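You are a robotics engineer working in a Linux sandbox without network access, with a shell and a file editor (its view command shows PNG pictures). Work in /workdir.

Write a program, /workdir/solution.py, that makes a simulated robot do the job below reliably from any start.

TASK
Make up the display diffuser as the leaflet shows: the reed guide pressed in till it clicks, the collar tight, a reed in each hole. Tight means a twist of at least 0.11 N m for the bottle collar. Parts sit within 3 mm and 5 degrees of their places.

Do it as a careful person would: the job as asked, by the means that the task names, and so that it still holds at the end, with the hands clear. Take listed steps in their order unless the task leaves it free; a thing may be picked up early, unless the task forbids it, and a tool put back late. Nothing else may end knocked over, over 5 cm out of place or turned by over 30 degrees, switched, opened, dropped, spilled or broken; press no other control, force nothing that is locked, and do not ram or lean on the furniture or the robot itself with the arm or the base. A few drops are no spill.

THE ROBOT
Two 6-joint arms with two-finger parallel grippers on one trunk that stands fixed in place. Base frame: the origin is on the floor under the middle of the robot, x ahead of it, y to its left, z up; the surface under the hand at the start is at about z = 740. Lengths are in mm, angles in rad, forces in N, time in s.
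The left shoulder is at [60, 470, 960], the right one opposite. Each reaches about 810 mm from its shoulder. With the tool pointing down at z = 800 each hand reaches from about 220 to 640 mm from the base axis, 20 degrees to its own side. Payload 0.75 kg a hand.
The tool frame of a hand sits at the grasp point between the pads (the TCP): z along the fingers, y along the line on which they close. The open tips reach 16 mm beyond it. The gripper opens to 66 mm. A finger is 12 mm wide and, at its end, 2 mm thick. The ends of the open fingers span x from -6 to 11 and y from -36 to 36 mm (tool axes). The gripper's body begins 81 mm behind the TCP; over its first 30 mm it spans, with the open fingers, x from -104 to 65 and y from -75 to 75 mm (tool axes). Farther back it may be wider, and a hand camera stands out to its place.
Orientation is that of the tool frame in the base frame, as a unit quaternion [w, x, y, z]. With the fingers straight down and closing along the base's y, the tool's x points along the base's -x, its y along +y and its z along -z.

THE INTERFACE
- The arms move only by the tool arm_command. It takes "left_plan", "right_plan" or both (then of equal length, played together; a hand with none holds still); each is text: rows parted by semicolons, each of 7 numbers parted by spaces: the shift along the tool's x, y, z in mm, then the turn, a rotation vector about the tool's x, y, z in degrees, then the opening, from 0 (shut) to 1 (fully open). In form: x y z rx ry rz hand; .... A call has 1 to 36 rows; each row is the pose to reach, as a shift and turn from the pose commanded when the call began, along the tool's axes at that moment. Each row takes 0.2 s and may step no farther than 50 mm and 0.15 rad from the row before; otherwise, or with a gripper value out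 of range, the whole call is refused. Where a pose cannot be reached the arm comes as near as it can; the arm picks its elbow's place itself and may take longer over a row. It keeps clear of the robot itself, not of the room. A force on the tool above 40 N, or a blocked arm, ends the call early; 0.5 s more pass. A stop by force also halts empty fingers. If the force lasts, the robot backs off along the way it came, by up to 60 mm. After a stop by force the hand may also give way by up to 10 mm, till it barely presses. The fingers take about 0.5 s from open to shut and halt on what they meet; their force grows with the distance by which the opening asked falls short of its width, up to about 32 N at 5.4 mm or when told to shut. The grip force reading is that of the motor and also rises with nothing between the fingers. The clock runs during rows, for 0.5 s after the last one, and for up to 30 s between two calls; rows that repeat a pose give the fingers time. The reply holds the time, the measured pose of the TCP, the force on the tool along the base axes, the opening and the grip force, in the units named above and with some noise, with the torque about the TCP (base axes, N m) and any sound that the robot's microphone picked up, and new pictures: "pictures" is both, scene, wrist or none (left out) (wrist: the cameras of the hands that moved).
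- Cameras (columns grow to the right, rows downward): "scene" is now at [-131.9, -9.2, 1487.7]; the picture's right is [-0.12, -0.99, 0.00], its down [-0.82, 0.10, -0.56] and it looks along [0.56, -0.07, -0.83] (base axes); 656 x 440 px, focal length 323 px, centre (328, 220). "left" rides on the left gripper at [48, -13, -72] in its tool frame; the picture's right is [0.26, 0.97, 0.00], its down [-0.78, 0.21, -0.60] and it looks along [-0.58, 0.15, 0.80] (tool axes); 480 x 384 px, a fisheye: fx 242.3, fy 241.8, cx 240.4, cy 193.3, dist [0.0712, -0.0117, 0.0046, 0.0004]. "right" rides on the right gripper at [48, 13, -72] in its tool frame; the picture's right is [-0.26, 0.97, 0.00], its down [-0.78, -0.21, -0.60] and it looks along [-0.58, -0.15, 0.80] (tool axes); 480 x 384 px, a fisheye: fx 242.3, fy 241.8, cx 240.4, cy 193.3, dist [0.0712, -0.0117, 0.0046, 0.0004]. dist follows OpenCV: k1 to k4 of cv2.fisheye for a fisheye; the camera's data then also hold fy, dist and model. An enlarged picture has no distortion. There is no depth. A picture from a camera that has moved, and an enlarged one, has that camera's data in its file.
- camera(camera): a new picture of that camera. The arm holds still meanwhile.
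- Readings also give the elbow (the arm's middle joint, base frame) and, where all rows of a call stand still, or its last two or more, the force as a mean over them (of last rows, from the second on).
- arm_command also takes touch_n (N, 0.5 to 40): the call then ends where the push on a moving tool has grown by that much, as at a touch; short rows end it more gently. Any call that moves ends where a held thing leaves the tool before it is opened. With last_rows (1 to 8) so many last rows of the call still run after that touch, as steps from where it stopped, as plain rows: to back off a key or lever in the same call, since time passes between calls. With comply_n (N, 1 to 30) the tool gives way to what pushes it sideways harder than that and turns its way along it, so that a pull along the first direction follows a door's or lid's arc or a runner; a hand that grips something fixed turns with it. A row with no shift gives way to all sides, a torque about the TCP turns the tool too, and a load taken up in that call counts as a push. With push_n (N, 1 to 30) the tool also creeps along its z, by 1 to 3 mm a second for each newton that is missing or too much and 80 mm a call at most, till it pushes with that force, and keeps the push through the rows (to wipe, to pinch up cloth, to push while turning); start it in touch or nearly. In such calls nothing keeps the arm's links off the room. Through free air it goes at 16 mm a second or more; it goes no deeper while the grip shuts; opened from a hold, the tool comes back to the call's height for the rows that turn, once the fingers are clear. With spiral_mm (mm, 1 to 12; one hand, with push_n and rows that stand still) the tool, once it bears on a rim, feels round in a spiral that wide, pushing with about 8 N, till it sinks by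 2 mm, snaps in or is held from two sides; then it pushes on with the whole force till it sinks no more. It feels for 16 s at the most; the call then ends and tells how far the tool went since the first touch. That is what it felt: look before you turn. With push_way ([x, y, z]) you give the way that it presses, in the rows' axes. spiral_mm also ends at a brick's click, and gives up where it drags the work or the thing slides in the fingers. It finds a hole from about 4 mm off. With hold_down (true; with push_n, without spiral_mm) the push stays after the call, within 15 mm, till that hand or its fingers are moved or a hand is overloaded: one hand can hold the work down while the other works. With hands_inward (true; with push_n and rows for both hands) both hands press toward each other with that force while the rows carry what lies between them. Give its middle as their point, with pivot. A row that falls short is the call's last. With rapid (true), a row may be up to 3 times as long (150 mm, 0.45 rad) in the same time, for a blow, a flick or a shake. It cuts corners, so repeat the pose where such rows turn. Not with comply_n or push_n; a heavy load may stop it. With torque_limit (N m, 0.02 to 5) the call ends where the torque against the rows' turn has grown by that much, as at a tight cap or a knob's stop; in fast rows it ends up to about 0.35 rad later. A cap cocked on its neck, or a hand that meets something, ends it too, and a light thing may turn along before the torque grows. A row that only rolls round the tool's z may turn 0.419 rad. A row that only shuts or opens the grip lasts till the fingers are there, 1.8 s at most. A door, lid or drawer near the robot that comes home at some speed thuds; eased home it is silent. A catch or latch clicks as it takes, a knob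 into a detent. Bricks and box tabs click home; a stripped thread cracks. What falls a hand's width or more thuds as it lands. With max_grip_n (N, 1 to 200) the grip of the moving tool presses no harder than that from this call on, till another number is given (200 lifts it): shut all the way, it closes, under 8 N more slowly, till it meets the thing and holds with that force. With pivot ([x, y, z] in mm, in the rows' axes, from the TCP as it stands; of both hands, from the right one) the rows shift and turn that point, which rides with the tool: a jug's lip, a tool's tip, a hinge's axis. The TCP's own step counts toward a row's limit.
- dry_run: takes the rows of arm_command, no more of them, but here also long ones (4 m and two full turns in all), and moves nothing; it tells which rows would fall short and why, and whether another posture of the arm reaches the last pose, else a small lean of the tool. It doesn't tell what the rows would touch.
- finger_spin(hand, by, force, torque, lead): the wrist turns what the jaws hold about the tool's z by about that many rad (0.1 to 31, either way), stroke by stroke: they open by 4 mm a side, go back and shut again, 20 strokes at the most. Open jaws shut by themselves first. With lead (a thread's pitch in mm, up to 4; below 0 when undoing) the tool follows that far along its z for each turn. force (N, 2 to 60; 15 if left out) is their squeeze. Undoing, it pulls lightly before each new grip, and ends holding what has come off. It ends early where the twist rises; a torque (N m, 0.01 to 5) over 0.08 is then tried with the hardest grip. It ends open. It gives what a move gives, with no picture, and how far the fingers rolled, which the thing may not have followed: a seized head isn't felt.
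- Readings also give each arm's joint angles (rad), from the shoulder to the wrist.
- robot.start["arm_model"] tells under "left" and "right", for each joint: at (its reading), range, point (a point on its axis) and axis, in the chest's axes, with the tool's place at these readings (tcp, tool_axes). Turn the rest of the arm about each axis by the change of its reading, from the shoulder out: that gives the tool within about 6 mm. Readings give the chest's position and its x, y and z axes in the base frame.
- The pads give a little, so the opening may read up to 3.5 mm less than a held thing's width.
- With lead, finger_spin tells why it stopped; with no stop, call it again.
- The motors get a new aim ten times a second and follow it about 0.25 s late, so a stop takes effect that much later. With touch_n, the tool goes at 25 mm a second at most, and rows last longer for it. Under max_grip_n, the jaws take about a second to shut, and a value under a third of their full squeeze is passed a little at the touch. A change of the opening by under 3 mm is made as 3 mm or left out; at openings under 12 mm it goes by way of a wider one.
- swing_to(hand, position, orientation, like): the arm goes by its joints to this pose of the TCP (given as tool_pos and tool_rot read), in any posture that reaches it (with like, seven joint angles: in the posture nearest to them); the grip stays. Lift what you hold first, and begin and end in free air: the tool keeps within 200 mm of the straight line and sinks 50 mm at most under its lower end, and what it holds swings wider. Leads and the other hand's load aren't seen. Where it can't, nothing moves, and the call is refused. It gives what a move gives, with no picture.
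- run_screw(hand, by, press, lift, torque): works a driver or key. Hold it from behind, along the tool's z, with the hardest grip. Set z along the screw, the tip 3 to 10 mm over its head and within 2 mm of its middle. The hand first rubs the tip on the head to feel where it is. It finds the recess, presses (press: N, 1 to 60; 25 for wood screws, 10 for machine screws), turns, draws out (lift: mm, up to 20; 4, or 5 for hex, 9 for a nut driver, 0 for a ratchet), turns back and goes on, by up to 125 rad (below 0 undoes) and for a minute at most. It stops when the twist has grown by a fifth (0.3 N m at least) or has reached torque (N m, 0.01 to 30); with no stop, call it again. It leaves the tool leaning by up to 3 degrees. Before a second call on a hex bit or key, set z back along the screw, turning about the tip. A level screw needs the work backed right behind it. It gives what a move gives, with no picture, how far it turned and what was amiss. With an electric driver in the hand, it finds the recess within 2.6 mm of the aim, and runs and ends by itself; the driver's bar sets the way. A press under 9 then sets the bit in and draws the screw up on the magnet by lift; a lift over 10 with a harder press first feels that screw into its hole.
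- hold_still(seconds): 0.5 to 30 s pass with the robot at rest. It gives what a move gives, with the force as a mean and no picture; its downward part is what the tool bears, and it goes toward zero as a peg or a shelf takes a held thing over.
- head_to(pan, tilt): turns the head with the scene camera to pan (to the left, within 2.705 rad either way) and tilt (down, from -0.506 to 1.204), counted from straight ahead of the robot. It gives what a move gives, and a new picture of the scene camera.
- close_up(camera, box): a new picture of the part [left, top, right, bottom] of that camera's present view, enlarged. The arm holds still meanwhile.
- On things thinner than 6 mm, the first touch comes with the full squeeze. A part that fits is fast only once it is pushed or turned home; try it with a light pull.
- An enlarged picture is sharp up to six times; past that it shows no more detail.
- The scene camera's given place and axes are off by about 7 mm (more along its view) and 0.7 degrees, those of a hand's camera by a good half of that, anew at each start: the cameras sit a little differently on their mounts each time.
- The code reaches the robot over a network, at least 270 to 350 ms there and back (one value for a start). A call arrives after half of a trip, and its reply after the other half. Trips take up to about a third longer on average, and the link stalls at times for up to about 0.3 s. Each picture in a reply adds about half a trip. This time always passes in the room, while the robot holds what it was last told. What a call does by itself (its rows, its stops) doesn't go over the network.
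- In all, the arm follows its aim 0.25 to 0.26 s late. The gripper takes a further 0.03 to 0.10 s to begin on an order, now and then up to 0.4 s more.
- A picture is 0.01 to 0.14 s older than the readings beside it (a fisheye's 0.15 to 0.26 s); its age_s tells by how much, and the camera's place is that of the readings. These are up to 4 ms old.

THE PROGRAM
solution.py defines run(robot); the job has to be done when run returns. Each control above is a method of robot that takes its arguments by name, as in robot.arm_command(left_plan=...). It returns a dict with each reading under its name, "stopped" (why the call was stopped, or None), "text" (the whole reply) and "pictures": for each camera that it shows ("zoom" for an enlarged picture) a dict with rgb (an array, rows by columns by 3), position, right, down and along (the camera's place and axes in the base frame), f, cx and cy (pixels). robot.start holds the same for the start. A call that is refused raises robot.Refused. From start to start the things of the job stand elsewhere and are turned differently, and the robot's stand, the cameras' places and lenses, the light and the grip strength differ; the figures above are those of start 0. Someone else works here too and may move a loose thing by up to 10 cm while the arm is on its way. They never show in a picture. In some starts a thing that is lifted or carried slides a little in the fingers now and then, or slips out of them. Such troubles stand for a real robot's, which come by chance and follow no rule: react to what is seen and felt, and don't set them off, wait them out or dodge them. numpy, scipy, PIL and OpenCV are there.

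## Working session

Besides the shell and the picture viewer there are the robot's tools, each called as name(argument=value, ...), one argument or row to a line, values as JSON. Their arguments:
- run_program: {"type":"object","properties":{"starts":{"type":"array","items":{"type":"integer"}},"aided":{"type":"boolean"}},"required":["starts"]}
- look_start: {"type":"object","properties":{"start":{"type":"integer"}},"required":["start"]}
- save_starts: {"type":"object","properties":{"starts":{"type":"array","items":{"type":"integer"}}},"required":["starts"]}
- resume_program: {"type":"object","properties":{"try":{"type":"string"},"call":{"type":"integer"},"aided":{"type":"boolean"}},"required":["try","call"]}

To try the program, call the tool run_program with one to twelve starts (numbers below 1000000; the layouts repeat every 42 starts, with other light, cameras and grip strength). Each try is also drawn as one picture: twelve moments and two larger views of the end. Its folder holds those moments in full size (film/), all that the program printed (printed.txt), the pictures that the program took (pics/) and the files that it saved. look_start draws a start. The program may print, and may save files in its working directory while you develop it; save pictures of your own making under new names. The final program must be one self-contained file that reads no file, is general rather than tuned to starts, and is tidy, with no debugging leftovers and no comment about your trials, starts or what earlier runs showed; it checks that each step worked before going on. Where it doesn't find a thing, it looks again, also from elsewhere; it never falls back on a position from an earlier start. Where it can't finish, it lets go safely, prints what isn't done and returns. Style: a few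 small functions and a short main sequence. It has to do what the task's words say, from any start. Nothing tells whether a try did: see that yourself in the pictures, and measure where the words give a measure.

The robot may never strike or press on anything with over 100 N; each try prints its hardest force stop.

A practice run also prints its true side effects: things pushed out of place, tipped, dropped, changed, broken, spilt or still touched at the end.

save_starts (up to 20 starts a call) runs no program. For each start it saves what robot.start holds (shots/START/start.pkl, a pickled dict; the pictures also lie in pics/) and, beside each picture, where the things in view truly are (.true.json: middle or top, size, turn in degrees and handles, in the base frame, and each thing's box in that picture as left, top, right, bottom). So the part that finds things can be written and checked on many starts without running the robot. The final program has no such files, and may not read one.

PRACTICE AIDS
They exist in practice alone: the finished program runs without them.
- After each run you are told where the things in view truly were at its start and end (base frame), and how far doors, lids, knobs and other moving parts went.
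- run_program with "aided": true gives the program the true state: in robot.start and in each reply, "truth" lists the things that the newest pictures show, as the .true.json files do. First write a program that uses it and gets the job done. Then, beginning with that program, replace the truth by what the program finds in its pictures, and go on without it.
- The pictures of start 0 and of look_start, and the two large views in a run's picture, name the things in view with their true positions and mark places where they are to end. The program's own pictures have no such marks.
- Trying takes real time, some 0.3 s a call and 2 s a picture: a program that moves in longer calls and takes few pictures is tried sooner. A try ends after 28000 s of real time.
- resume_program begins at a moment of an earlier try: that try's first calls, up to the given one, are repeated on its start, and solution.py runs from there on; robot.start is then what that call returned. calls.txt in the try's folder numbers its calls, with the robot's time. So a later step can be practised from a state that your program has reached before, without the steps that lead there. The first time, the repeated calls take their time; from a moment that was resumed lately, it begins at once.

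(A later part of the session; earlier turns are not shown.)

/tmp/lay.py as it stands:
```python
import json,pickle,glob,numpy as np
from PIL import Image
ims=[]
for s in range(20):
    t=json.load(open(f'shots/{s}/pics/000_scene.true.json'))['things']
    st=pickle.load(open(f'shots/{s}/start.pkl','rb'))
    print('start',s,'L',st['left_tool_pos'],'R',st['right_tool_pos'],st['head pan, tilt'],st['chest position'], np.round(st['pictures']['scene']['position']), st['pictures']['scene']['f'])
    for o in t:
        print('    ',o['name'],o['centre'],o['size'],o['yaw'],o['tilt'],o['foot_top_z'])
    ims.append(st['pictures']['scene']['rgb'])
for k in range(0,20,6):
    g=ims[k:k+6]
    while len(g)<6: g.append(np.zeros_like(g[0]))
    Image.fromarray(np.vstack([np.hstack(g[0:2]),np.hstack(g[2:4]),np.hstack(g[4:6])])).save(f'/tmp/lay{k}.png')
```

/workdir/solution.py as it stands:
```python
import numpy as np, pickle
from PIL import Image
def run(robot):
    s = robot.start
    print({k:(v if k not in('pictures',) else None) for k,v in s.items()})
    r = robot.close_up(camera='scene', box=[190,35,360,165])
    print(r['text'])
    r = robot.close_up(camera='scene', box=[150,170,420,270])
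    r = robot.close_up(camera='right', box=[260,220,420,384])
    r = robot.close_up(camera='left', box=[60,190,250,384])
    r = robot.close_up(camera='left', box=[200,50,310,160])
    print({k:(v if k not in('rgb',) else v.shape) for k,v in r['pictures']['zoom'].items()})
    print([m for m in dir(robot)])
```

View /tmp/lay0.png

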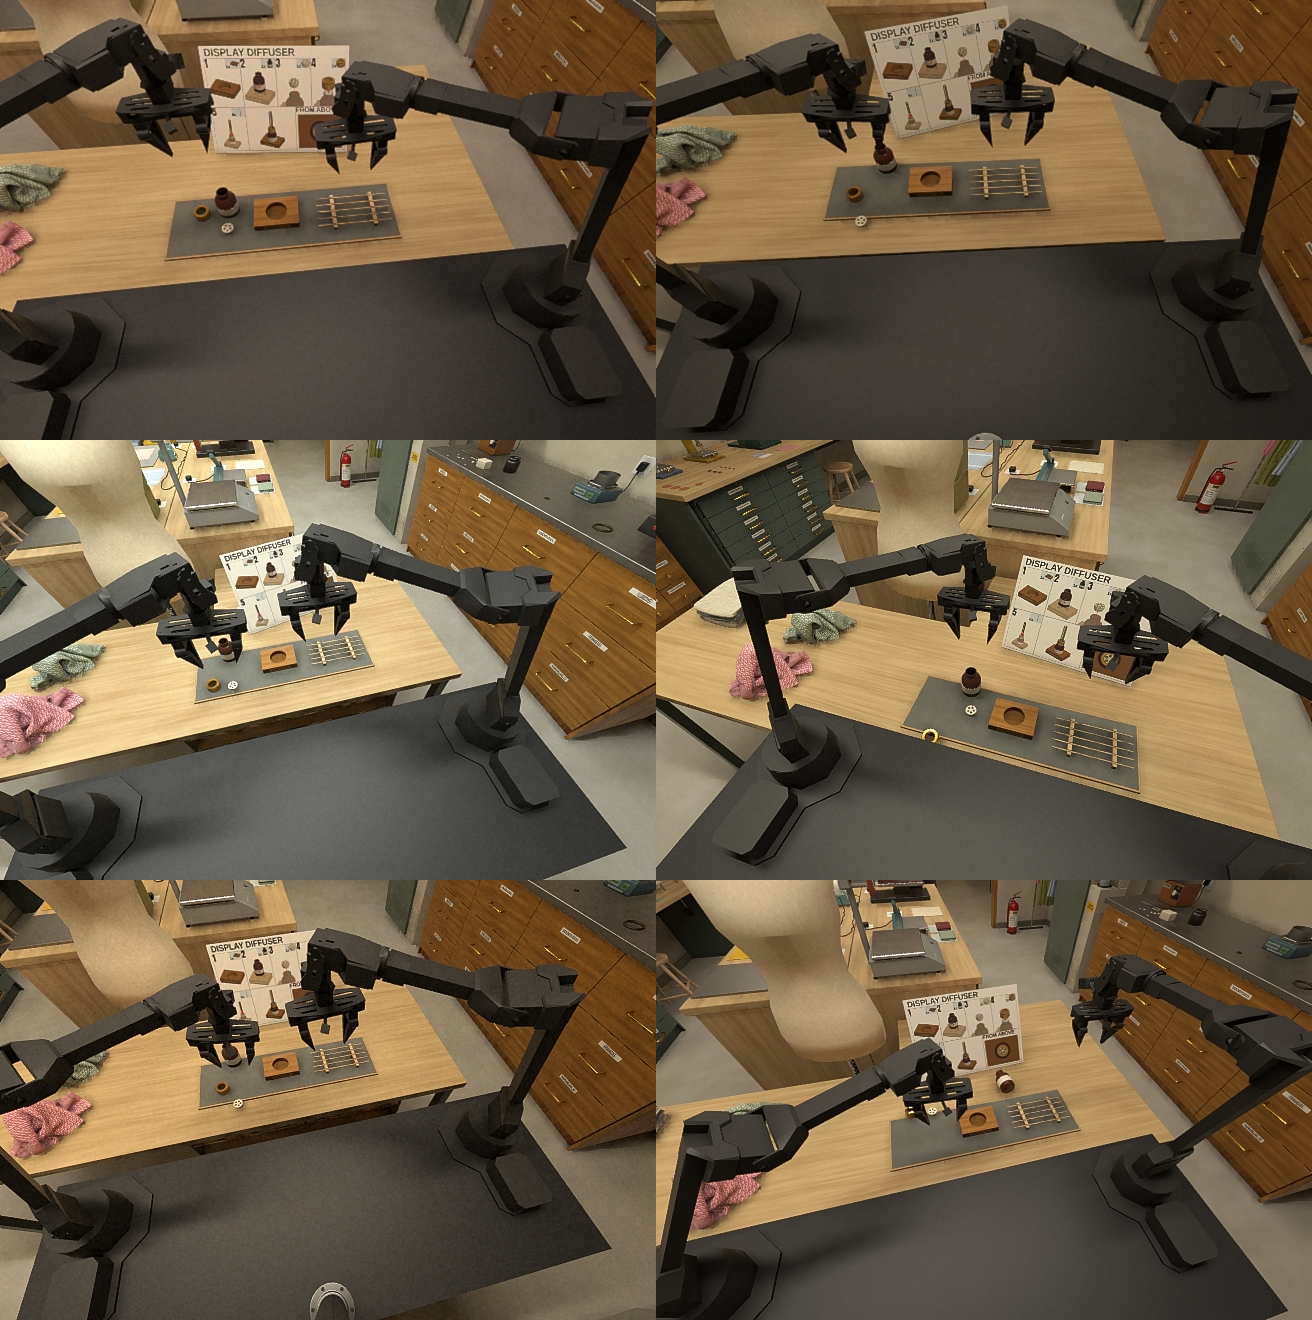

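View /tmp/lay6.png

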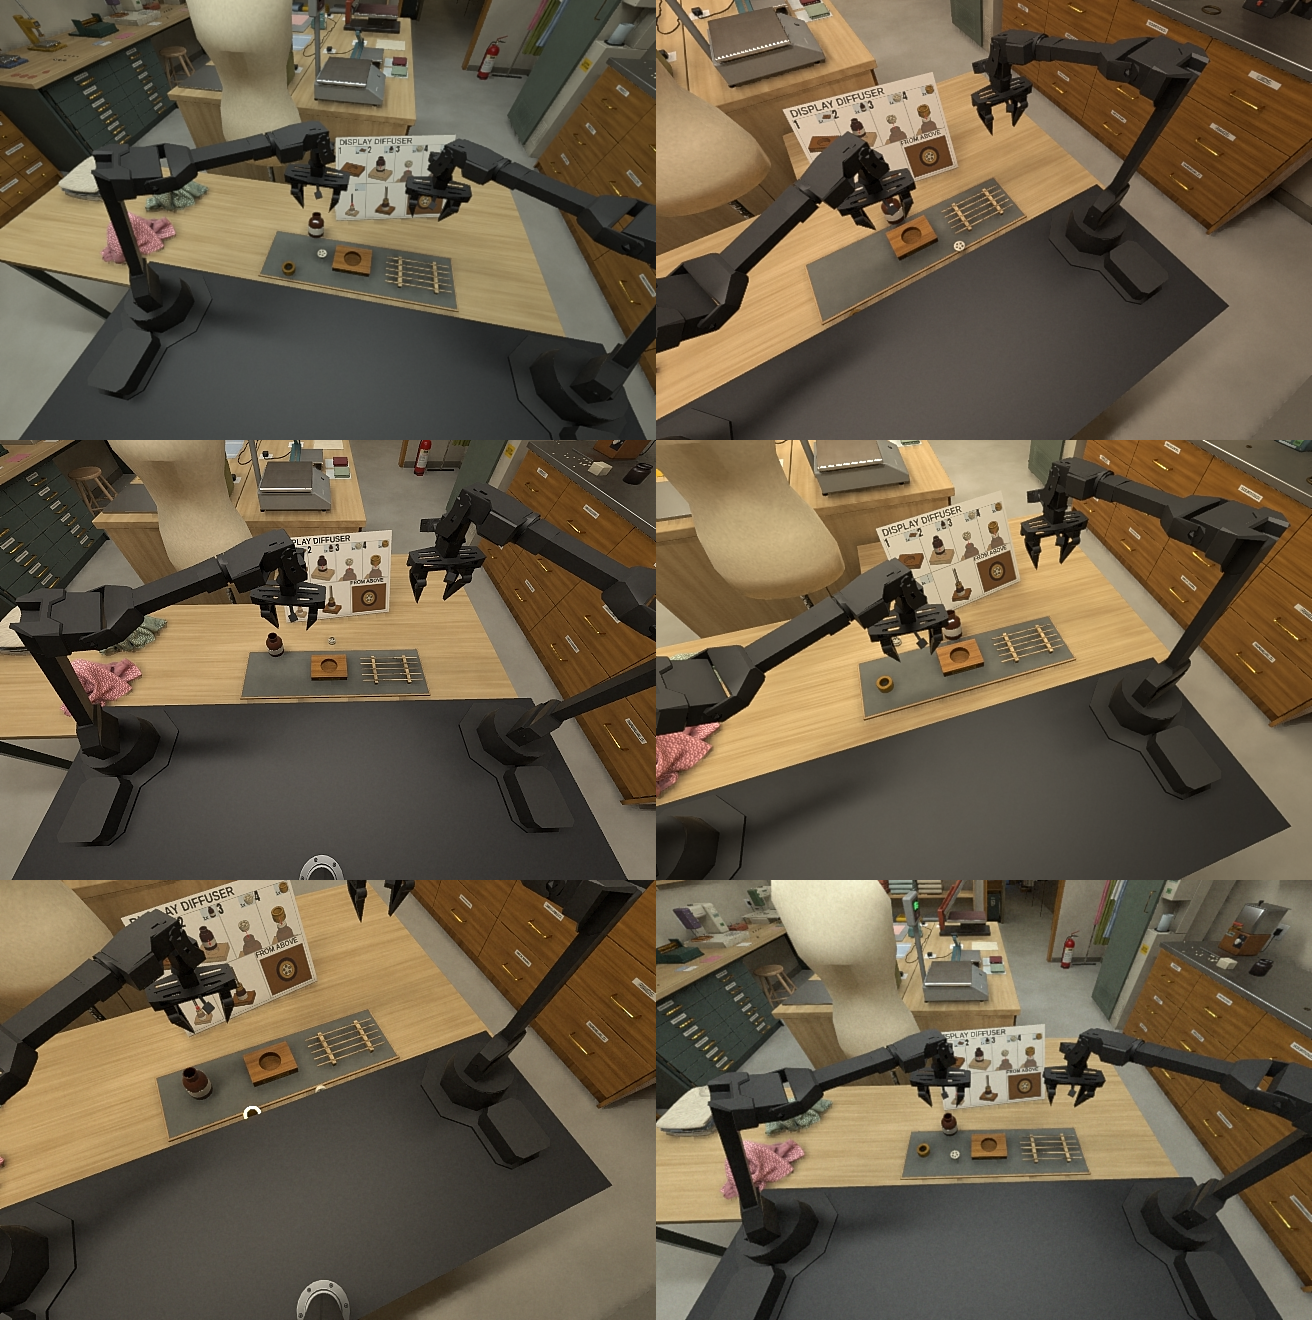

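View /tmp/lay12.png

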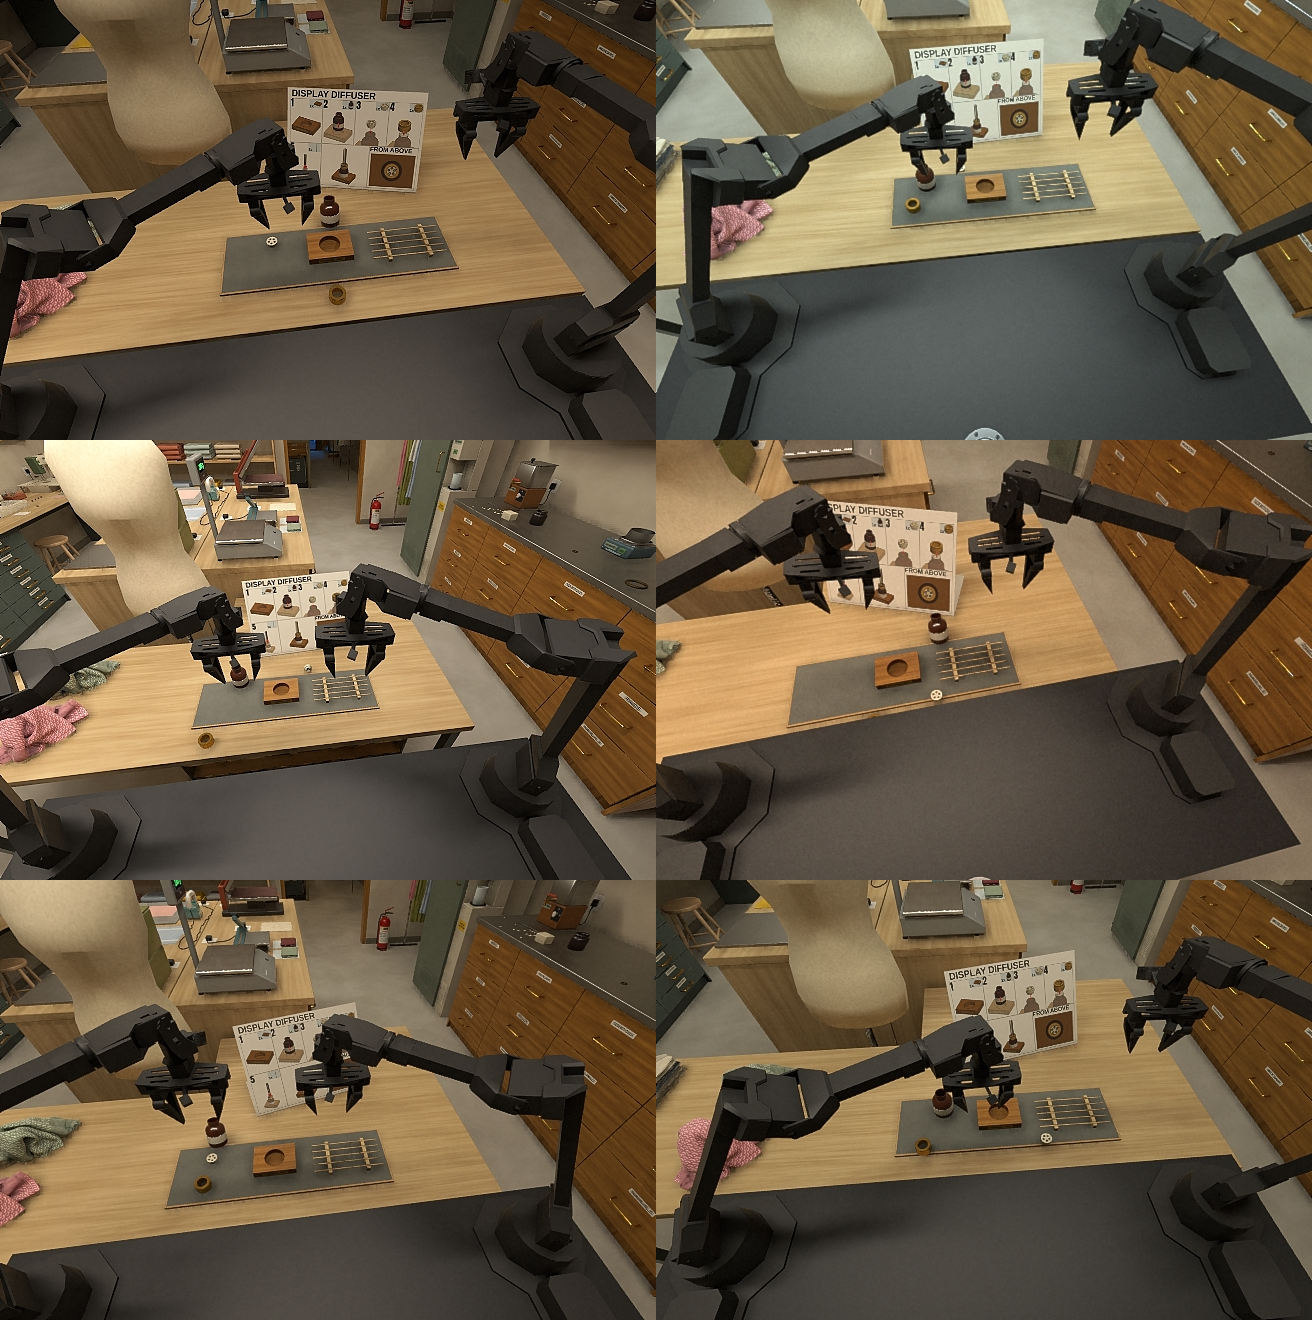

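```bash
cd /workdir; python3 /tmp/lay.py | grep -E "start|diffuser reed" | awk '/start/{printf "\n%s %s:", $1,$2; next}{printf " (%s%s%s y%s t%s)", $3,$4,$5,$9,$10}'; pip list 2>/dev/null
```

```text
start 0: ([336.0,-140.0,762.0] y-180.0 t90) ([358.0,-140.0,762.0] y-180.0 t90) ([380.0,-140.0,762.0] y-180.0 t90) ([402.0,-140.0,762.0] y-180.0 t90) ([424.0,-140.0,762.0] y-180.0 t90)
start 1: ([386.0,-90.0,762.0] y-180.0 t90) ([408.0,-90.0,762.0] y-180.0 t90) ([430.0,-90.0,762.0] y-180.0 t90) ([452.0,-90.0,762.0] y-180.0 t90) ([474.0,-90.0,762.0] y-180.0 t90)
start 2: ([436.0,-190.0,762.0] y-180.0 t90) ([458.0,-190.0,762.0] y-180.0 t90) ([480.0,-190.0,762.0] y-180.0 t90) ([502.0,-190.0,762.0] y-180.0 t90) ([524.0,-190.0,762.0] y-180.0 t90)
start 3: ([286.0,-140.0,762.0] y-180.0 t90) ([308.0,-140.0,762.0] y-180.0 t90) ([330.0,-140.0,762.0] y-180.0 t90) ([352.0,-140.0,762.0] y-180.0 t90) ([374.0,-140.0,762.0] y-180.0 t90)
start 4: ([436.0,-190.0,762.0] y-180.0 t90) ([458.0,-190.0,762.0] y-180.0 t90) ([480.0,-190.0,762.0] y-180.0 t90) ([502.0,-190.0,762.0] y-180.0 t90) ([524.0,-190.0,762.0] y-180.0 t90)
start 5: ([336.0,-340.0,762.0] y180.0 t90) ([358.0,-340.0,762.0] y180.0 t90) ([380.0,-340.0,762.0] y180.0 t90) ([402.0,-340.0,762.0] y180.0 t90) ([424.0,-340.0,762.0] y180.0 t90)
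start 6: ([286.0,-190.0,762.0] y-180.0 t90) ([308.0,-190.0,762.0] y-180.0 t90) ([330.0,-190.0,762.0] y-180.0 t90) ([352.0,-190.0,762.0] y-180.0 t90) ([374.0,-190.0,762.0] y-180.0 t90)
start 7: ([286.0,-290.0,762.0] y180.0 t90) ([308.0,-290.0,762.0] y180.0 t90) ([330.0,-290.0,762.0] y180.0 t90) ([352.0,-290.0,762.0] y180.0 t90) ([374.0,-290.0,762.0] y180.0 t90)
start 8: ([286.0,-240.0,762.0] y-180.0 t90) ([308.0,-240.0,762.0] y-180.0 t90) ([330.0,-240.0,762.0] y-180.0 t90) ([352.0,-240.0,762.0] y-180.0 t90) ([374.0,-240.0,762.0] y-180.0 t90)
start 9: ([336.0,-340.0,762.0] y-180.0 t90) ([358.0,-340.0,762.0] y-180.0 t90) ([380.0,-340.0,762.0] y-180.0 t90) ([402.0,-340.0,762.0] y-180.0 t90) ([424.0,-340.0,762.0] y-180.0 t90)
start 10: ([286.0,-290.0,762.0] y-180.0 t90) ([308.0,-290.0,762.0] y-180.0 t90) ([330.0,-290.0,762.0] y-180.0 t90) ([352.0,-290.0,762.0] y-180.0 t90) ([374.0,-290.0,762.0] y-180.0 t90)
start 11: ([286.0,-240.0,762.0] y-180.0 t90) ([308.0,-240.0,762.0] y-180.0 t90) ([330.0,-240.0,762.0] y-180.0 t90) ([352.0,-240.0,762.0] y-180.0 t90) ([374.0,-240.0,762.0] y-180.0 t90)
start 12: ([386.0,-290.0,762.0] y180.0 t90) ([408.0,-290.0,762.0] y180.0 t90) ([430.0,-290.0,762.0] y180.0 t90) ([452.0,-290.0,762.0] y180.0 t90) ([474.0,-290.0,762.0] y180.0 t90)
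start 13: ([386.0,-290.0,762.0] y-180.0 t90) ([408.0,-290.0,762.0] y-180.0 t90) ([430.0,-290.0,762.0] y-180.0 t90) ([452.0,-290.0,762.0] y-180.0 t90) ([474.0,-290.0,762.0] y-180.0 t90)
start 14: ([436.0,-140.0,762.0] y180.0 t90) ([458.0,-140.0,762.0] y180.0 t90) ([480.0,-140.0,762.0] y180.0 t90) ([502.0,-140.0,762.0] y180.0 t90) ([524.0,-140.0,762.0] y180.0 t90)
start 15: ([286.0,-90.0,762.0] y180.0 t90) ([308.0,-90.0,762.0] y180.0 t90) ([330.0,-90.0,762.0] y180.0 t90) ([352.0,-90.0,762.0] y180.0 t90) ([374.0,-90.0,762.0] y180.0 t90)
start 16: ([336.0,-140.0,762.0] y180.0 t90) ([358.0,-140.0,762.0] y180.0 t90) ([380.0,-140.0,762.0] y180.0 t90) ([402.0,-140.0,762.0] y180.0 t90) ([424.0,-140.0,762.0] y180.0 t90)
start 17: ([336.0,-290.0,762.0] y-180.0 t90) ([358.0,-290.0,762.0] y-180.0 t90) ([380.0,-290.0,762.0] y-180.0 t90) ([402.0,-290.0,762.0] y-180.0 t90) ([424.0,-290.0,762.0] y-180.0 t90)
start 18: ([286.0,-290.0,762.0] y-180.0 t90) ([308.0,-290.0,762.0] y-180.0 t90) ([330.0,-290.0,762.0] y-180.0 t90) ([352.0,-290.0,762.0] y-180.0 t90) ([374.0,-290.0,762.0] y-180.0 t90)
start 19: ([336.0,-240.0,762.0] y-180.0 t90) ([358.0,-240.0,762.0] y-180.0 t90) ([380.0,-240.0,762.0] y-180.0 t90) ([402.0,-240.0,762.0] y-180.0 t90) ([424.0,-240.0,762.0] y-180.0 t90)
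```

```bash
mkdir -p /workdir/dev && cd /workdir/dev && cat > base.py <<'EOF'
import numpy as np, pickle, time
from scipy.spatial.transform import Rotation as Rot
np.set_printoptions(precision=2, suppress=True, linewidth=200)
DOWN = np.array([[-1.,0,0],[0,1,0],[0,0,-1]])
def rot(v): return Rot.from_rotvec(np.radians(v)).as_matrix()
def rvec(R): return np.degrees(Rot.from_matrix(R).as_rotvec())
class Log:
    def __init__(s, robot):
        s.r=robot; s.last=dict(robot.start); s.log=[('start',{},s.strip(robot.start))]; s.grip={'left':1.,'right':1.}; s.n=0
    def strip(s,r):
        d={k:v for k,v in r.items() if k!='pictures'}
        d['pictures']={c:{k:v for k,v in p.items() if k!='rgb'} for c,p in (r.get('pictures') or {}).items()}
        return d
    def __call__(s,name,**kw):
        r=getattr(s.r,name)(**kw); s.n+=1
        s.last.update({k:v for k,v in r.items()})
        s.log.append((name,kw,s.strip(r)))
        return r
    def save(s): pickle.dump(s.log,open('log.pkl','wb'))
    def pose(s,h):
        q=s.last[h+'_tool_rot']
        return np.array(s.last[h+'_tool_pos']), Rot.from_quat([q[1],q[2],q[3],q[0]]).as_matrix()
    def rows(s,h,rows,**kw):
        txt=';'.join(' '.join('%.3f'%v for v in r) for r in rows)
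        return s('arm_command',**{h+'_plan':txt},**kw)
    def shift(s,h,d,rv=(0,0,0),grip=None,step=30,hold=0,**kw):
        if grip is not None: s.grip[h]=grip
        n=int(max(1,np.ceil(np.linalg.norm(d)/step),np.ceil(np.linalg.norm(rv)/7.5)))
        rows=[list(np.array(d)*k/n)+list(np.array(rv)*k/n)+[s.grip[h]] for k in range(1,n+1)]
        rows+= [rows[-1]]*hold
        return s.rows(h,rows,**kw)
    def goto(s,h,p,R=None,it=1,**kw):
        for i in range(it):
            p0,R0=s.pose(h)
            if R is None: R=R0
            r=s.shift(h,R0.T@(np.array(p)-p0),rvec(R0.T@R),**kw)
        p0,R0=s.pose(h)
        print(h,'goto',np.array(p),'err',p0-p,rvec(R0@R.T),'F',s.last[h+'_contact_force'],s.last[h+'_wrist_torque'],r['stopped'])
        return r
EOF
cat > e1.py <<'EOF'
def run(robot):
    L=Log(robot)
    try:
        r=L.goto('left',[400,200,950],DOWN); print(r['text']); print(r.keys())
        for i in range(4): L.goto('left',[400,200,950],DOWN)
        # small steps
        for ax in range(3):
            for sg in (1,-1):
                p0,R0=L.pose('left'); out=[]
                for k in range(12):
                    d=np.zeros(3); d[ax]=sg*1.0
                    L.shift('left',d)
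                    p,R=L.pose('left'); out.append(np.r_[R0.T@(p-p0),rvec(R0.T@R)])
                print('axis',ax,sg); print(np.array(out).T)
        # gripper pictures
        L.goto('left',[380,130,1000],DOWN)
        L.goto('right',[380,-130,1000],rot([90,0,0])@rot([0,0,90])@DOWN)
        print(L.last['text'])
        L('camera',camera='scene'); L('camera',camera='right')
        L('close_up',camera='scene',box=[100,20,420,230])
        L.goto('left',[380,130,1000],rot([0,0,90])@DOWN)
        L('camera',camera='scene'); L('camera',camera='right')
        L('close_up',camera='scene',box=[100,20,420,230])
    finally: L.save()
EOF
cat base.py e1.py > ../solution.py
```

```text
(no output)
```

run_program(
  starts=[0],
  aided=true,
)

```text
start 0: the program ran to its end; ended at 100 s after 86 calls; force stops 0; side effects: none; picture: runs/003_start0/film.png
truly, at the start (base frame, mm): diffuser bottle middle [420.0, 200.0, 792.0], turned -90.0 degrees; diffuser reed middle [336.0, -140.0, 762.0], turned -180.0 degrees; diffuser reed middle [358.0, -140.0, 762.0], turned -180.0 degrees; diffuser reed middle [380.0, -140.0, 762.0], turned -180.0 degrees; diffuser reed middle [402.0, -140.0, 762.0], turned -180.0 degrees; diffuser reed middle [424.0, -140.0, 762.0], turned -180.0 degrees; reed guide middle [355.0, 200.0, 756.0], turned -56.0 degrees; bottle collar middle [411.0, 271.0, 761.0], turned 16.0 degrees; diffuser parts board middle [380.0, 50.0, 751.0], turned -90.0 degrees; teak plinth middle [390.0, 70.0, 761.0], turned -90.0 degrees
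truly, at the end (base frame, mm): diffuser bottle middle [420.0, 200.0, 792.0], turned -90.0 degrees; diffuser reed middle [336.0, -140.0, 762.0], turned -180.0 degrees; diffuser reed middle [358.0, -140.0, 762.0], turned -180.0 degrees; diffuser reed middle [380.0, -140.0, 762.0], turned -180.0 degrees; diffuser reed middle [402.0, -140.0, 762.0], turned -180.0 degrees; diffuser reed middle [424.0, -140.0, 762.0], turned -180.0 degrees; reed guide middle [355.0, 200.0, 756.0], turned -56.0 degrees; bottle collar middle [411.0, 271.0, 761.0], turned 16.0 degrees; teak plinth middle [390.0, 70.0, 761.0], turned -90.0 degrees; diffuser parts board middle [380.0, 50.0, 751.0], turned -90.0 degrees; diffuser leaflet middle [733.0, 41.0, 873.0], turned -95.0 degrees
.39 -0.69  0.21  0.02 -0.98 -0.28 -1.08]
 [ 0.1   0.1   0.3   0.3   0.2  -0.39 -1.08 -2.57 -2.97 -3.66 -4.86 -5.36]
 [ 0.   -0.1  -0.3  -0.5  -0.4  -1.41 -2.01 -3.22 -3.72 -4.44 -4.44 -4.75]
 [ 0.    0.    0.    0.    0.    0.11  0.11  0.11  0.11  0.23  0.34  0.34]
 [ 0.    0.    0.11  0.11  0.   -0.   -0.11 -0.23 -0.23 -0.46 -0.46 -0.46]
 [ 0.    0.    0.    0.    0.    0.   -0.   -0.   -0.   -0.   -0.   -0.  ]]
axis 2 1
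[[ 0.6  -0.    0.1  -0.6  -1.5  -1.4  -2.   -2.   -2.2  -1.9  -1.9  -2.09]
 [-1.1  -1.4  -1.9  -2.6  -2.9  -2.9  -3.9  -4.   -3.9  -4.01 -4.01 -4.01]
 [ 0.4  -0.    1.2   1.3   1.5   1.7   3.    3.5   4.    5.4   5.7   8.1 ]
 [-0.11  0.11 -0.    0.23  0.34  0.34  0.46  0.46  0.46  0.46  0.46  0.34]
 [ 0.   -0.11 -0.11 -0.23 -0.46 -0.46 -0.57 -0.57 -0.57 -0.57 -0.57 -0.46]
 [ 0.   -0.   -0.   -0.   -0.   -0.   -0.   -0.   -0.   -0.   -0.   -0.  ]]
axis 2 -1
[[ 0.1   0.31  1.11  1.41  1.71  2.1   2.6   2.9   2.7   3.19  3.08  3.38]
 [ 0.    0.1   0.6   1.    1.1   1.3   1.69  1.79  1.59  1.99  1.79  1.98]
 [ 0.4   0.5   0.49  0.38  0.28  0.07 -0.03 -0.14 -0.73 -0.94 -1.94 -2.14]
 [ 0.   -0.11 -0.23 -0.34 -0.46 -0.46 -0.57 -0.57 -0.57 -0.69 -0.69 -0.8 ]
 [ 0.    0.    0.11  0.34  0.46  0.57  0.69  0.8   0.8   0.92  0.92  1.03]
 [ 0.    0.    0.    0.    0.    0.    0.12  0.12  0.12  0.12  0.12  0.12]]
left goto [ 380  130 1000] err [-0.8  0.6  4.7] [ 0.   -0.34  0.  ] F [-5.0, 4.6, -2.4] [-0.04, 0.04, -0.03] None
right goto [ 380 -130 1000] err [-3.1  1.5  1.9] [0.29 0.29 0.06] F [-3.7, -1.2, 1.5] [-0.06, 0.05, -0.06] None
time: 92.1
left_tool_pos: [379.6, 130.1, 1005.6]
left_tool_rot: [0.004, 0.0, 1.0, 0.0]
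left_contact_force: [-4.2, 4.6, -1.6]
left_wrist_torque: [-0.02, 0.02, -0.02]
left_gripper_width: 66.0
left_grip_force: 0.0
left_joint angles: [0.819, 0.377, 0.0, 1.232, -0.005, 1.527, 0.819]
left_elbow: [172.8, 348.9, 1217.0]
right_tool_pos: [376.9, -128.5, 1001.9]
right_tool_rot: [0.5, -0.498, 0.5, 0.503]
right_contact_force: [-3.7, -1.2, 1.5]
right_wrist_torque: [-0.06, 0.05, -0.06]
right_gripper_width: 66.0
right_grip_force: 0.1
right_joint angles: [0.421, 0.314, 0.0, 2.108, 1.901, 1.3, -2.466]
right_elbow: [197.0, -408.9, 1226.9]
right joints allow a turn about the tool's z of: [5.411, -0.524]
chest position: [-0.1, 0.1, 960.1]
chest axes: [[1.0, 0.0, 0.0], [0.0, 1.0, 0.0], [0.0, 0.0, 1.0]]
head pan, tilt: [-0.122, 0.976]
left goto [ 380  130 1000] err [ 0.2 -2.7  3.3] [-0.4  -0.24 -0.4 ] F [-2.1, 1.4, 0.2] [0.05, 0.04, -0.06] None
```

```bash
cd /workdir; head -90 runs/003_start0/printed.txt; ls runs/003_start0/pics runs/003_start0
```

```text
left goto [400 200 950] err [-1.9 -2.9  6.4] [-0.23 -0.46 -0.23] F [0.6, -0.7, 1.3] [0.03, 0.07, 0.09] None
time: 1.5
left_tool_pos: [398.1, 197.1, 956.4]
left_tool_rot: [0.004, 0.002, 1.0, -0.002]
left_contact_force: [0.6, -0.7, 1.3]
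left_wrist_torque: [0.03, 0.07, 0.09]
left_gripper_width: 66.0
left_grip_force: 0.1
left_joint angles: [0.681, 0.288, 0.0, 1.532, -0.002, 1.312, 0.677]
left_elbow: [171.0, 380.1, 1230.8]
right_tool_pos: [331.9, -118.4, 989.4]
right_tool_rot: [-0.008, -0.002, 1.0, -0.009]
right_contact_force: [-1.7, -2.5, -1.3]
right_wrist_torque: [0.0, -0.09, 0.02]
right_gripper_width: 66.0
right_grip_force: 0.1
right_joint angles: [0.911, 0.323, 0.0, 1.37, 0.002, 1.473, 0.908]
right_elbow: [153.0, -349.9, 1225.9]
left joints allow a turn about the tool's z of: [3.665, -2.269]
chest position: [-0.1, 0.1, 960.1]
chest axes: [[1.0, 0.0, 0.0], [0.0, 1.0, 0.0], [0.0, 0.0, 1.0]]
head pan, tilt: [-0.122, 0.976]
dict_keys(['stopped', 'text', 'time', 'left_tool_pos', 'left_tool_rot', 'left_contact_force', 'left_wrist_torque', 'left_gripper_width', 'left_grip_force', 'left_joint angles', 'left_elbow', 'right_tool_pos', 'right_tool_rot', 'right_contact_force', 'right_wrist_torque', 'right_gripper_width', 'right_grip_force', 'right_joint angles', 'right_elbow', "left joints allow a turn about the tool's z of", 'chest position', 'chest axes', 'head pan, tilt', 'truth', 'pictures'])
left goto [400 200 950] err [ 1.5  0.  -0.4] [-0.11  0.    0.34] F [1.2, -0.4, 0.9] [0.09, 0.04, 0.02] None
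left goto [400 200 950] err [ 0.3  1.1 -3.2] [0.   0.23 0.  ] F [1.3, -2.3, 2.1] [0.03, 0.0, 0.04] None
left goto [400 200 950] err [-0.1  1.6 -3. ] [ 0.23  0.34 -0.11] F [-0.1, 0.1, -0.2] [-0.07, -0.03, -0.01] None
left goto [400 200 950] err [-1.2  2.8 -2.7] [ 0.46  0.69 -0.11] F [-3.6, 2.6, -2.2] [-0.06, -0.06, -0.05] None
axis 0 1
[[-0.1   0.    0.2   0.3   0.8   1.79  2.78  3.08  5.07  6.37  6.88  8.29]
 [-0.1  -0.5  -1.1  -1.1  -2.4  -1.81 -2.92 -2.92 -2.93 -3.33 -3.02 -2.42]
 [-0.2  -0.3  -0.51 -0.51 -0.51  0.91  1.21  1.41  1.94  1.65  1.26  0.88]
 [ 0.   -0.   -0.    0.    0.11 -0.   -0.    0.   -0.    0.11  0.11 -0.  ]
 [ 0.   -0.11 -0.11 -0.11 -0.23 -0.11 -0.11  0.   -0.11 -0.34 -0.34 -0.34]
 [ 0.   -0.   -0.   -0.12 -0.   -0.   -0.    0.   -0.   -0.   -0.   -0.  ]]
axis 0 -1
[[-0.1   0.    0.    0.   -0.1  -0.4  -0.69 -2.09 -3.48 -3.68 -5.68 -6.28]
 [-0.2  -0.2  -0.2  -0.2  -0.2  -0.29 -0.59 -0.67 -0.76 -0.56 -0.66 -0.75]
 [-0.1  -0.1  -0.2  -0.4  -0.5  -0.7  -1.41 -2.62 -3.93 -4.03 -3.94 -4.24]
 [ 0.    0.    0.    0.    0.   -0.    0.11  0.23  0.34  0.23  0.34  0.34]
 [ 0.    0.    0.    0.    0.   -0.11 -0.11 -0.34 -0.46 -0.34 -0.46 -0.46]
 [ 0.    0.    0.    0.    0.   -0.   -0.   -0.   -0.   -0.   -0.   -0.  ]]
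axis 1 1
[[-0.8  -1.1  -2.   -2.39 -2.39 -2.79 -2.58 -2.68 -2.68 -2.88 -2.57 -2.27]
 [ 0.6   0.8   2.1   2.5   2.7   4.2   5.4   6.5   6.8   7.5   8.7   9.99]
 [ 0.    0.   -0.09  0.11  0.51  1.01  2.12  3.02  3.02  3.12  4.52  4.82]
 [ 0.    0.    0.    0.    0.   -0.11 -0.11 -0.23 -0.23 -0.23 -0.23 -0.34]
 [ 0.    0.    0.    0.    0.    0.11  0.11  0.23  0.34  0.34  0.46  0.46]
 [ 0.    0.    0.    0.    0.    0.   -0.11  0.    0.    0.    0.    0.  ]]
axis 1 -1
[[ 0.    0.    0.3   0.1  -0.1  -0.39 -0.69  0.21  0.02 -0.98 -0.28 -1.08]
 [ 0.1   0.1   0.3   0.3   0.2  -0.39 -1.08 -2.57 -2.97 -3.66 -4.86 -5.36]
 [ 0.   -0.1  -0.3  -0.5  -0.4  -1.41 -2.01 -3.22 -3.72 -4.44 -4.44 -4.75]
 [ 0.    0.    0.    0.    0.    0.11  0.11  0.11  0.11  0.23  0.34  0.34]
 [ 0.    0.    0.11  0.11  0.   -0.   -0.11 -0.23 -0.23 -0.46 -0.46 -0.46]
 [ 0.    0.    0.    0.    0.    0.   -0.   -0.   -0.   -0.   -0.   -0.  ]]
axis 2 1
[[ 0.6  -0.    0.1  -0.6  -1.5  -1.4  -2.   -2.   -2.2  -1.9  -1.9  -2.09]
 [-1.1  -1.4  -1.9  -2.6  -2.9  -2.9  -3.9  -4.   -3.9  -4.01 -4.01 -4.01]
 [ 0.4  -0.    1.2   1.3   1.5   1.7   3.    3.5   4.    5.4   5.7   8.1 ]
 [-0.11  0.11 -0.    0.23  0.34  0.34  0.46  0.46  0.46  0.46  0.46  0.34]
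 [ 0.   -0.11 -0.11 -0.23 -0.46 -0.46 -0.57 -0.57 -0.57 -0.57 -0.57 -0.46]
 [ 0.   -0.   -0.   -0.   -0.   -0.   -0.   -0.   -0.   -0.   -0.   -0.  ]]
axis 2 -1
[[ 0.1   0.31  1.11  1.41  1.71  2.1   2.6   2.9   2.7   3.19  3.08  3.38]
 [ 0.    0.1   0.6   1.    1.1   1.3   1.69  1.79  1.59  1.99  1.79  1.98]
 [ 0.4   0.5   0.49  0.38  0.28  0.07 -0.03 -0.14 -0.73 -0.94 -1.94 -2.14]
 [ 0.   -0.11 -0.23 -0.34 -0.46 -0.46 -0.57 -0.57 -0.57 -0.69 -0.69 -0.8 ]
 [ 0.    0.    0.11  0.34  0.46  0.57  0.69  0.8   0.8   0.92  0.92  1.03]
 [ 0.    0.    0.    0.    0.    0.    0.12  0.12  0.12  0.12  0.12  0.12]]
left goto [ 380  130 1000] err [-0.8  0.6  4.7] [ 0.   -0.34  0.  ] F [-5.0, 4.6, -2.4] [-0.04, 0.04, -0.03] None
right goto [ 380 -130 1000] err [-3.1  1.5  1.9] [0.29 0.29 0.06] F [-3.7, -1.2, 1.5] [-0.06, 0.05, -0.06] None
time: 92.1
left_tool_pos: [379.6, 130.1, 1005.6]
left_tool_rot: [0.004, 0.0, 1.0, 0.0]
left_contact_force: [-4.2, 4.6, -1.6]
left_wrist_torque: [-0.02, 0.02, -0.02]
left_gripper_width: 66.0
left_grip_force: 0.0
left_joint angles: [0.819, 0.377, 0.0, 1.232, -0.005, 1.527, 0.819]
left_elbow: [172.8, 348.9, 1217.0]
right_tool_pos: [376.9, -128.5, 1001.9]
right_tool_rot: [0.5, -0.498, 0.5, 0.503]
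right_contact_force: [-3.7, -1.2, 1.5]
right_wrist_torque: [-0.06, 0.05, -0.06]
right_gripper_width: 66.0
right_grip_force: 0.1
right_joint angles: [0.421, 0.314, 0.0, 2.108, 1.901, 1.3, -2.466]
right_elbow: [197.0, -408.9, 1226.9]
right joints allow a turn about the tool's z of: [5.411, -0.524]
chest position: [-0.1, 0.1, 960.1]
runs/003_start0:
calls.txt
film
film.png
log.pkl
pics
printed.txt
solution.py

runs/003_start0/pics:
000_left.json
000_left.png
000_right.json
000_right.png
000_scene.json
000_scene.png
096_scene.json
096_scene.png
097_right.json
097_right.png
098_zoom.json
098_zoom.png
100_scene.json
100_scene.png
101_right.json
101_right.png
102_zoom.json
102_zoom.png
```

```bash
cd /workdir; cat > dev/mont.py <<'EOF'
import sys,numpy as np
from PIL import Image, ImageDraw
def mont(files,out,cols=2,scale=1.0):
    ims=[Image.open(f).convert('RGB') if isinstance(f,str) else Image.fromarray(f) for f in files]
    if scale!=1: ims=[i.resize((int(i.width*scale),int(i.height*scale)),Image.LANCZOS) for i in ims]
    w=max(i.width for i in ims);h=max(i.height for i in ims)
    rows=(len(ims)+cols-1)//cols
    M=Image.new('RGB',(w*cols,h*rows))
    for k,i in enumerate(ims):
        M.paste(i,((k%cols)*w,(k//cols)*h))
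        ImageDraw.Draw(M).text(((k%cols)*w+3,(k//cols)*h+3),files[k].split('/')[-1] if isinstance(files[k],str) else str(k),fill=(0,255,255))
    M.save(out)
if __name__=='__main__':
    mont(sys.argv[3:],'/tmp/m.png',int(sys.argv[1]),float(sys.argv[2]))
EOF
cd runs/003_start0/pics; python3 /workdir/dev/mont.py 2 1 098_zoom.png 102_zoom.png 097_right.png 101_right.png; tail -8 ../calls.txt
```

```text
79 92.1 s arm_command
80 92.6 s camera
81 93.1 s camera
82 93.7 s close_up
83 97.5 s arm_command
84 97.9 s camera
85 98.5 s camera
86 99.3 s close_up
```

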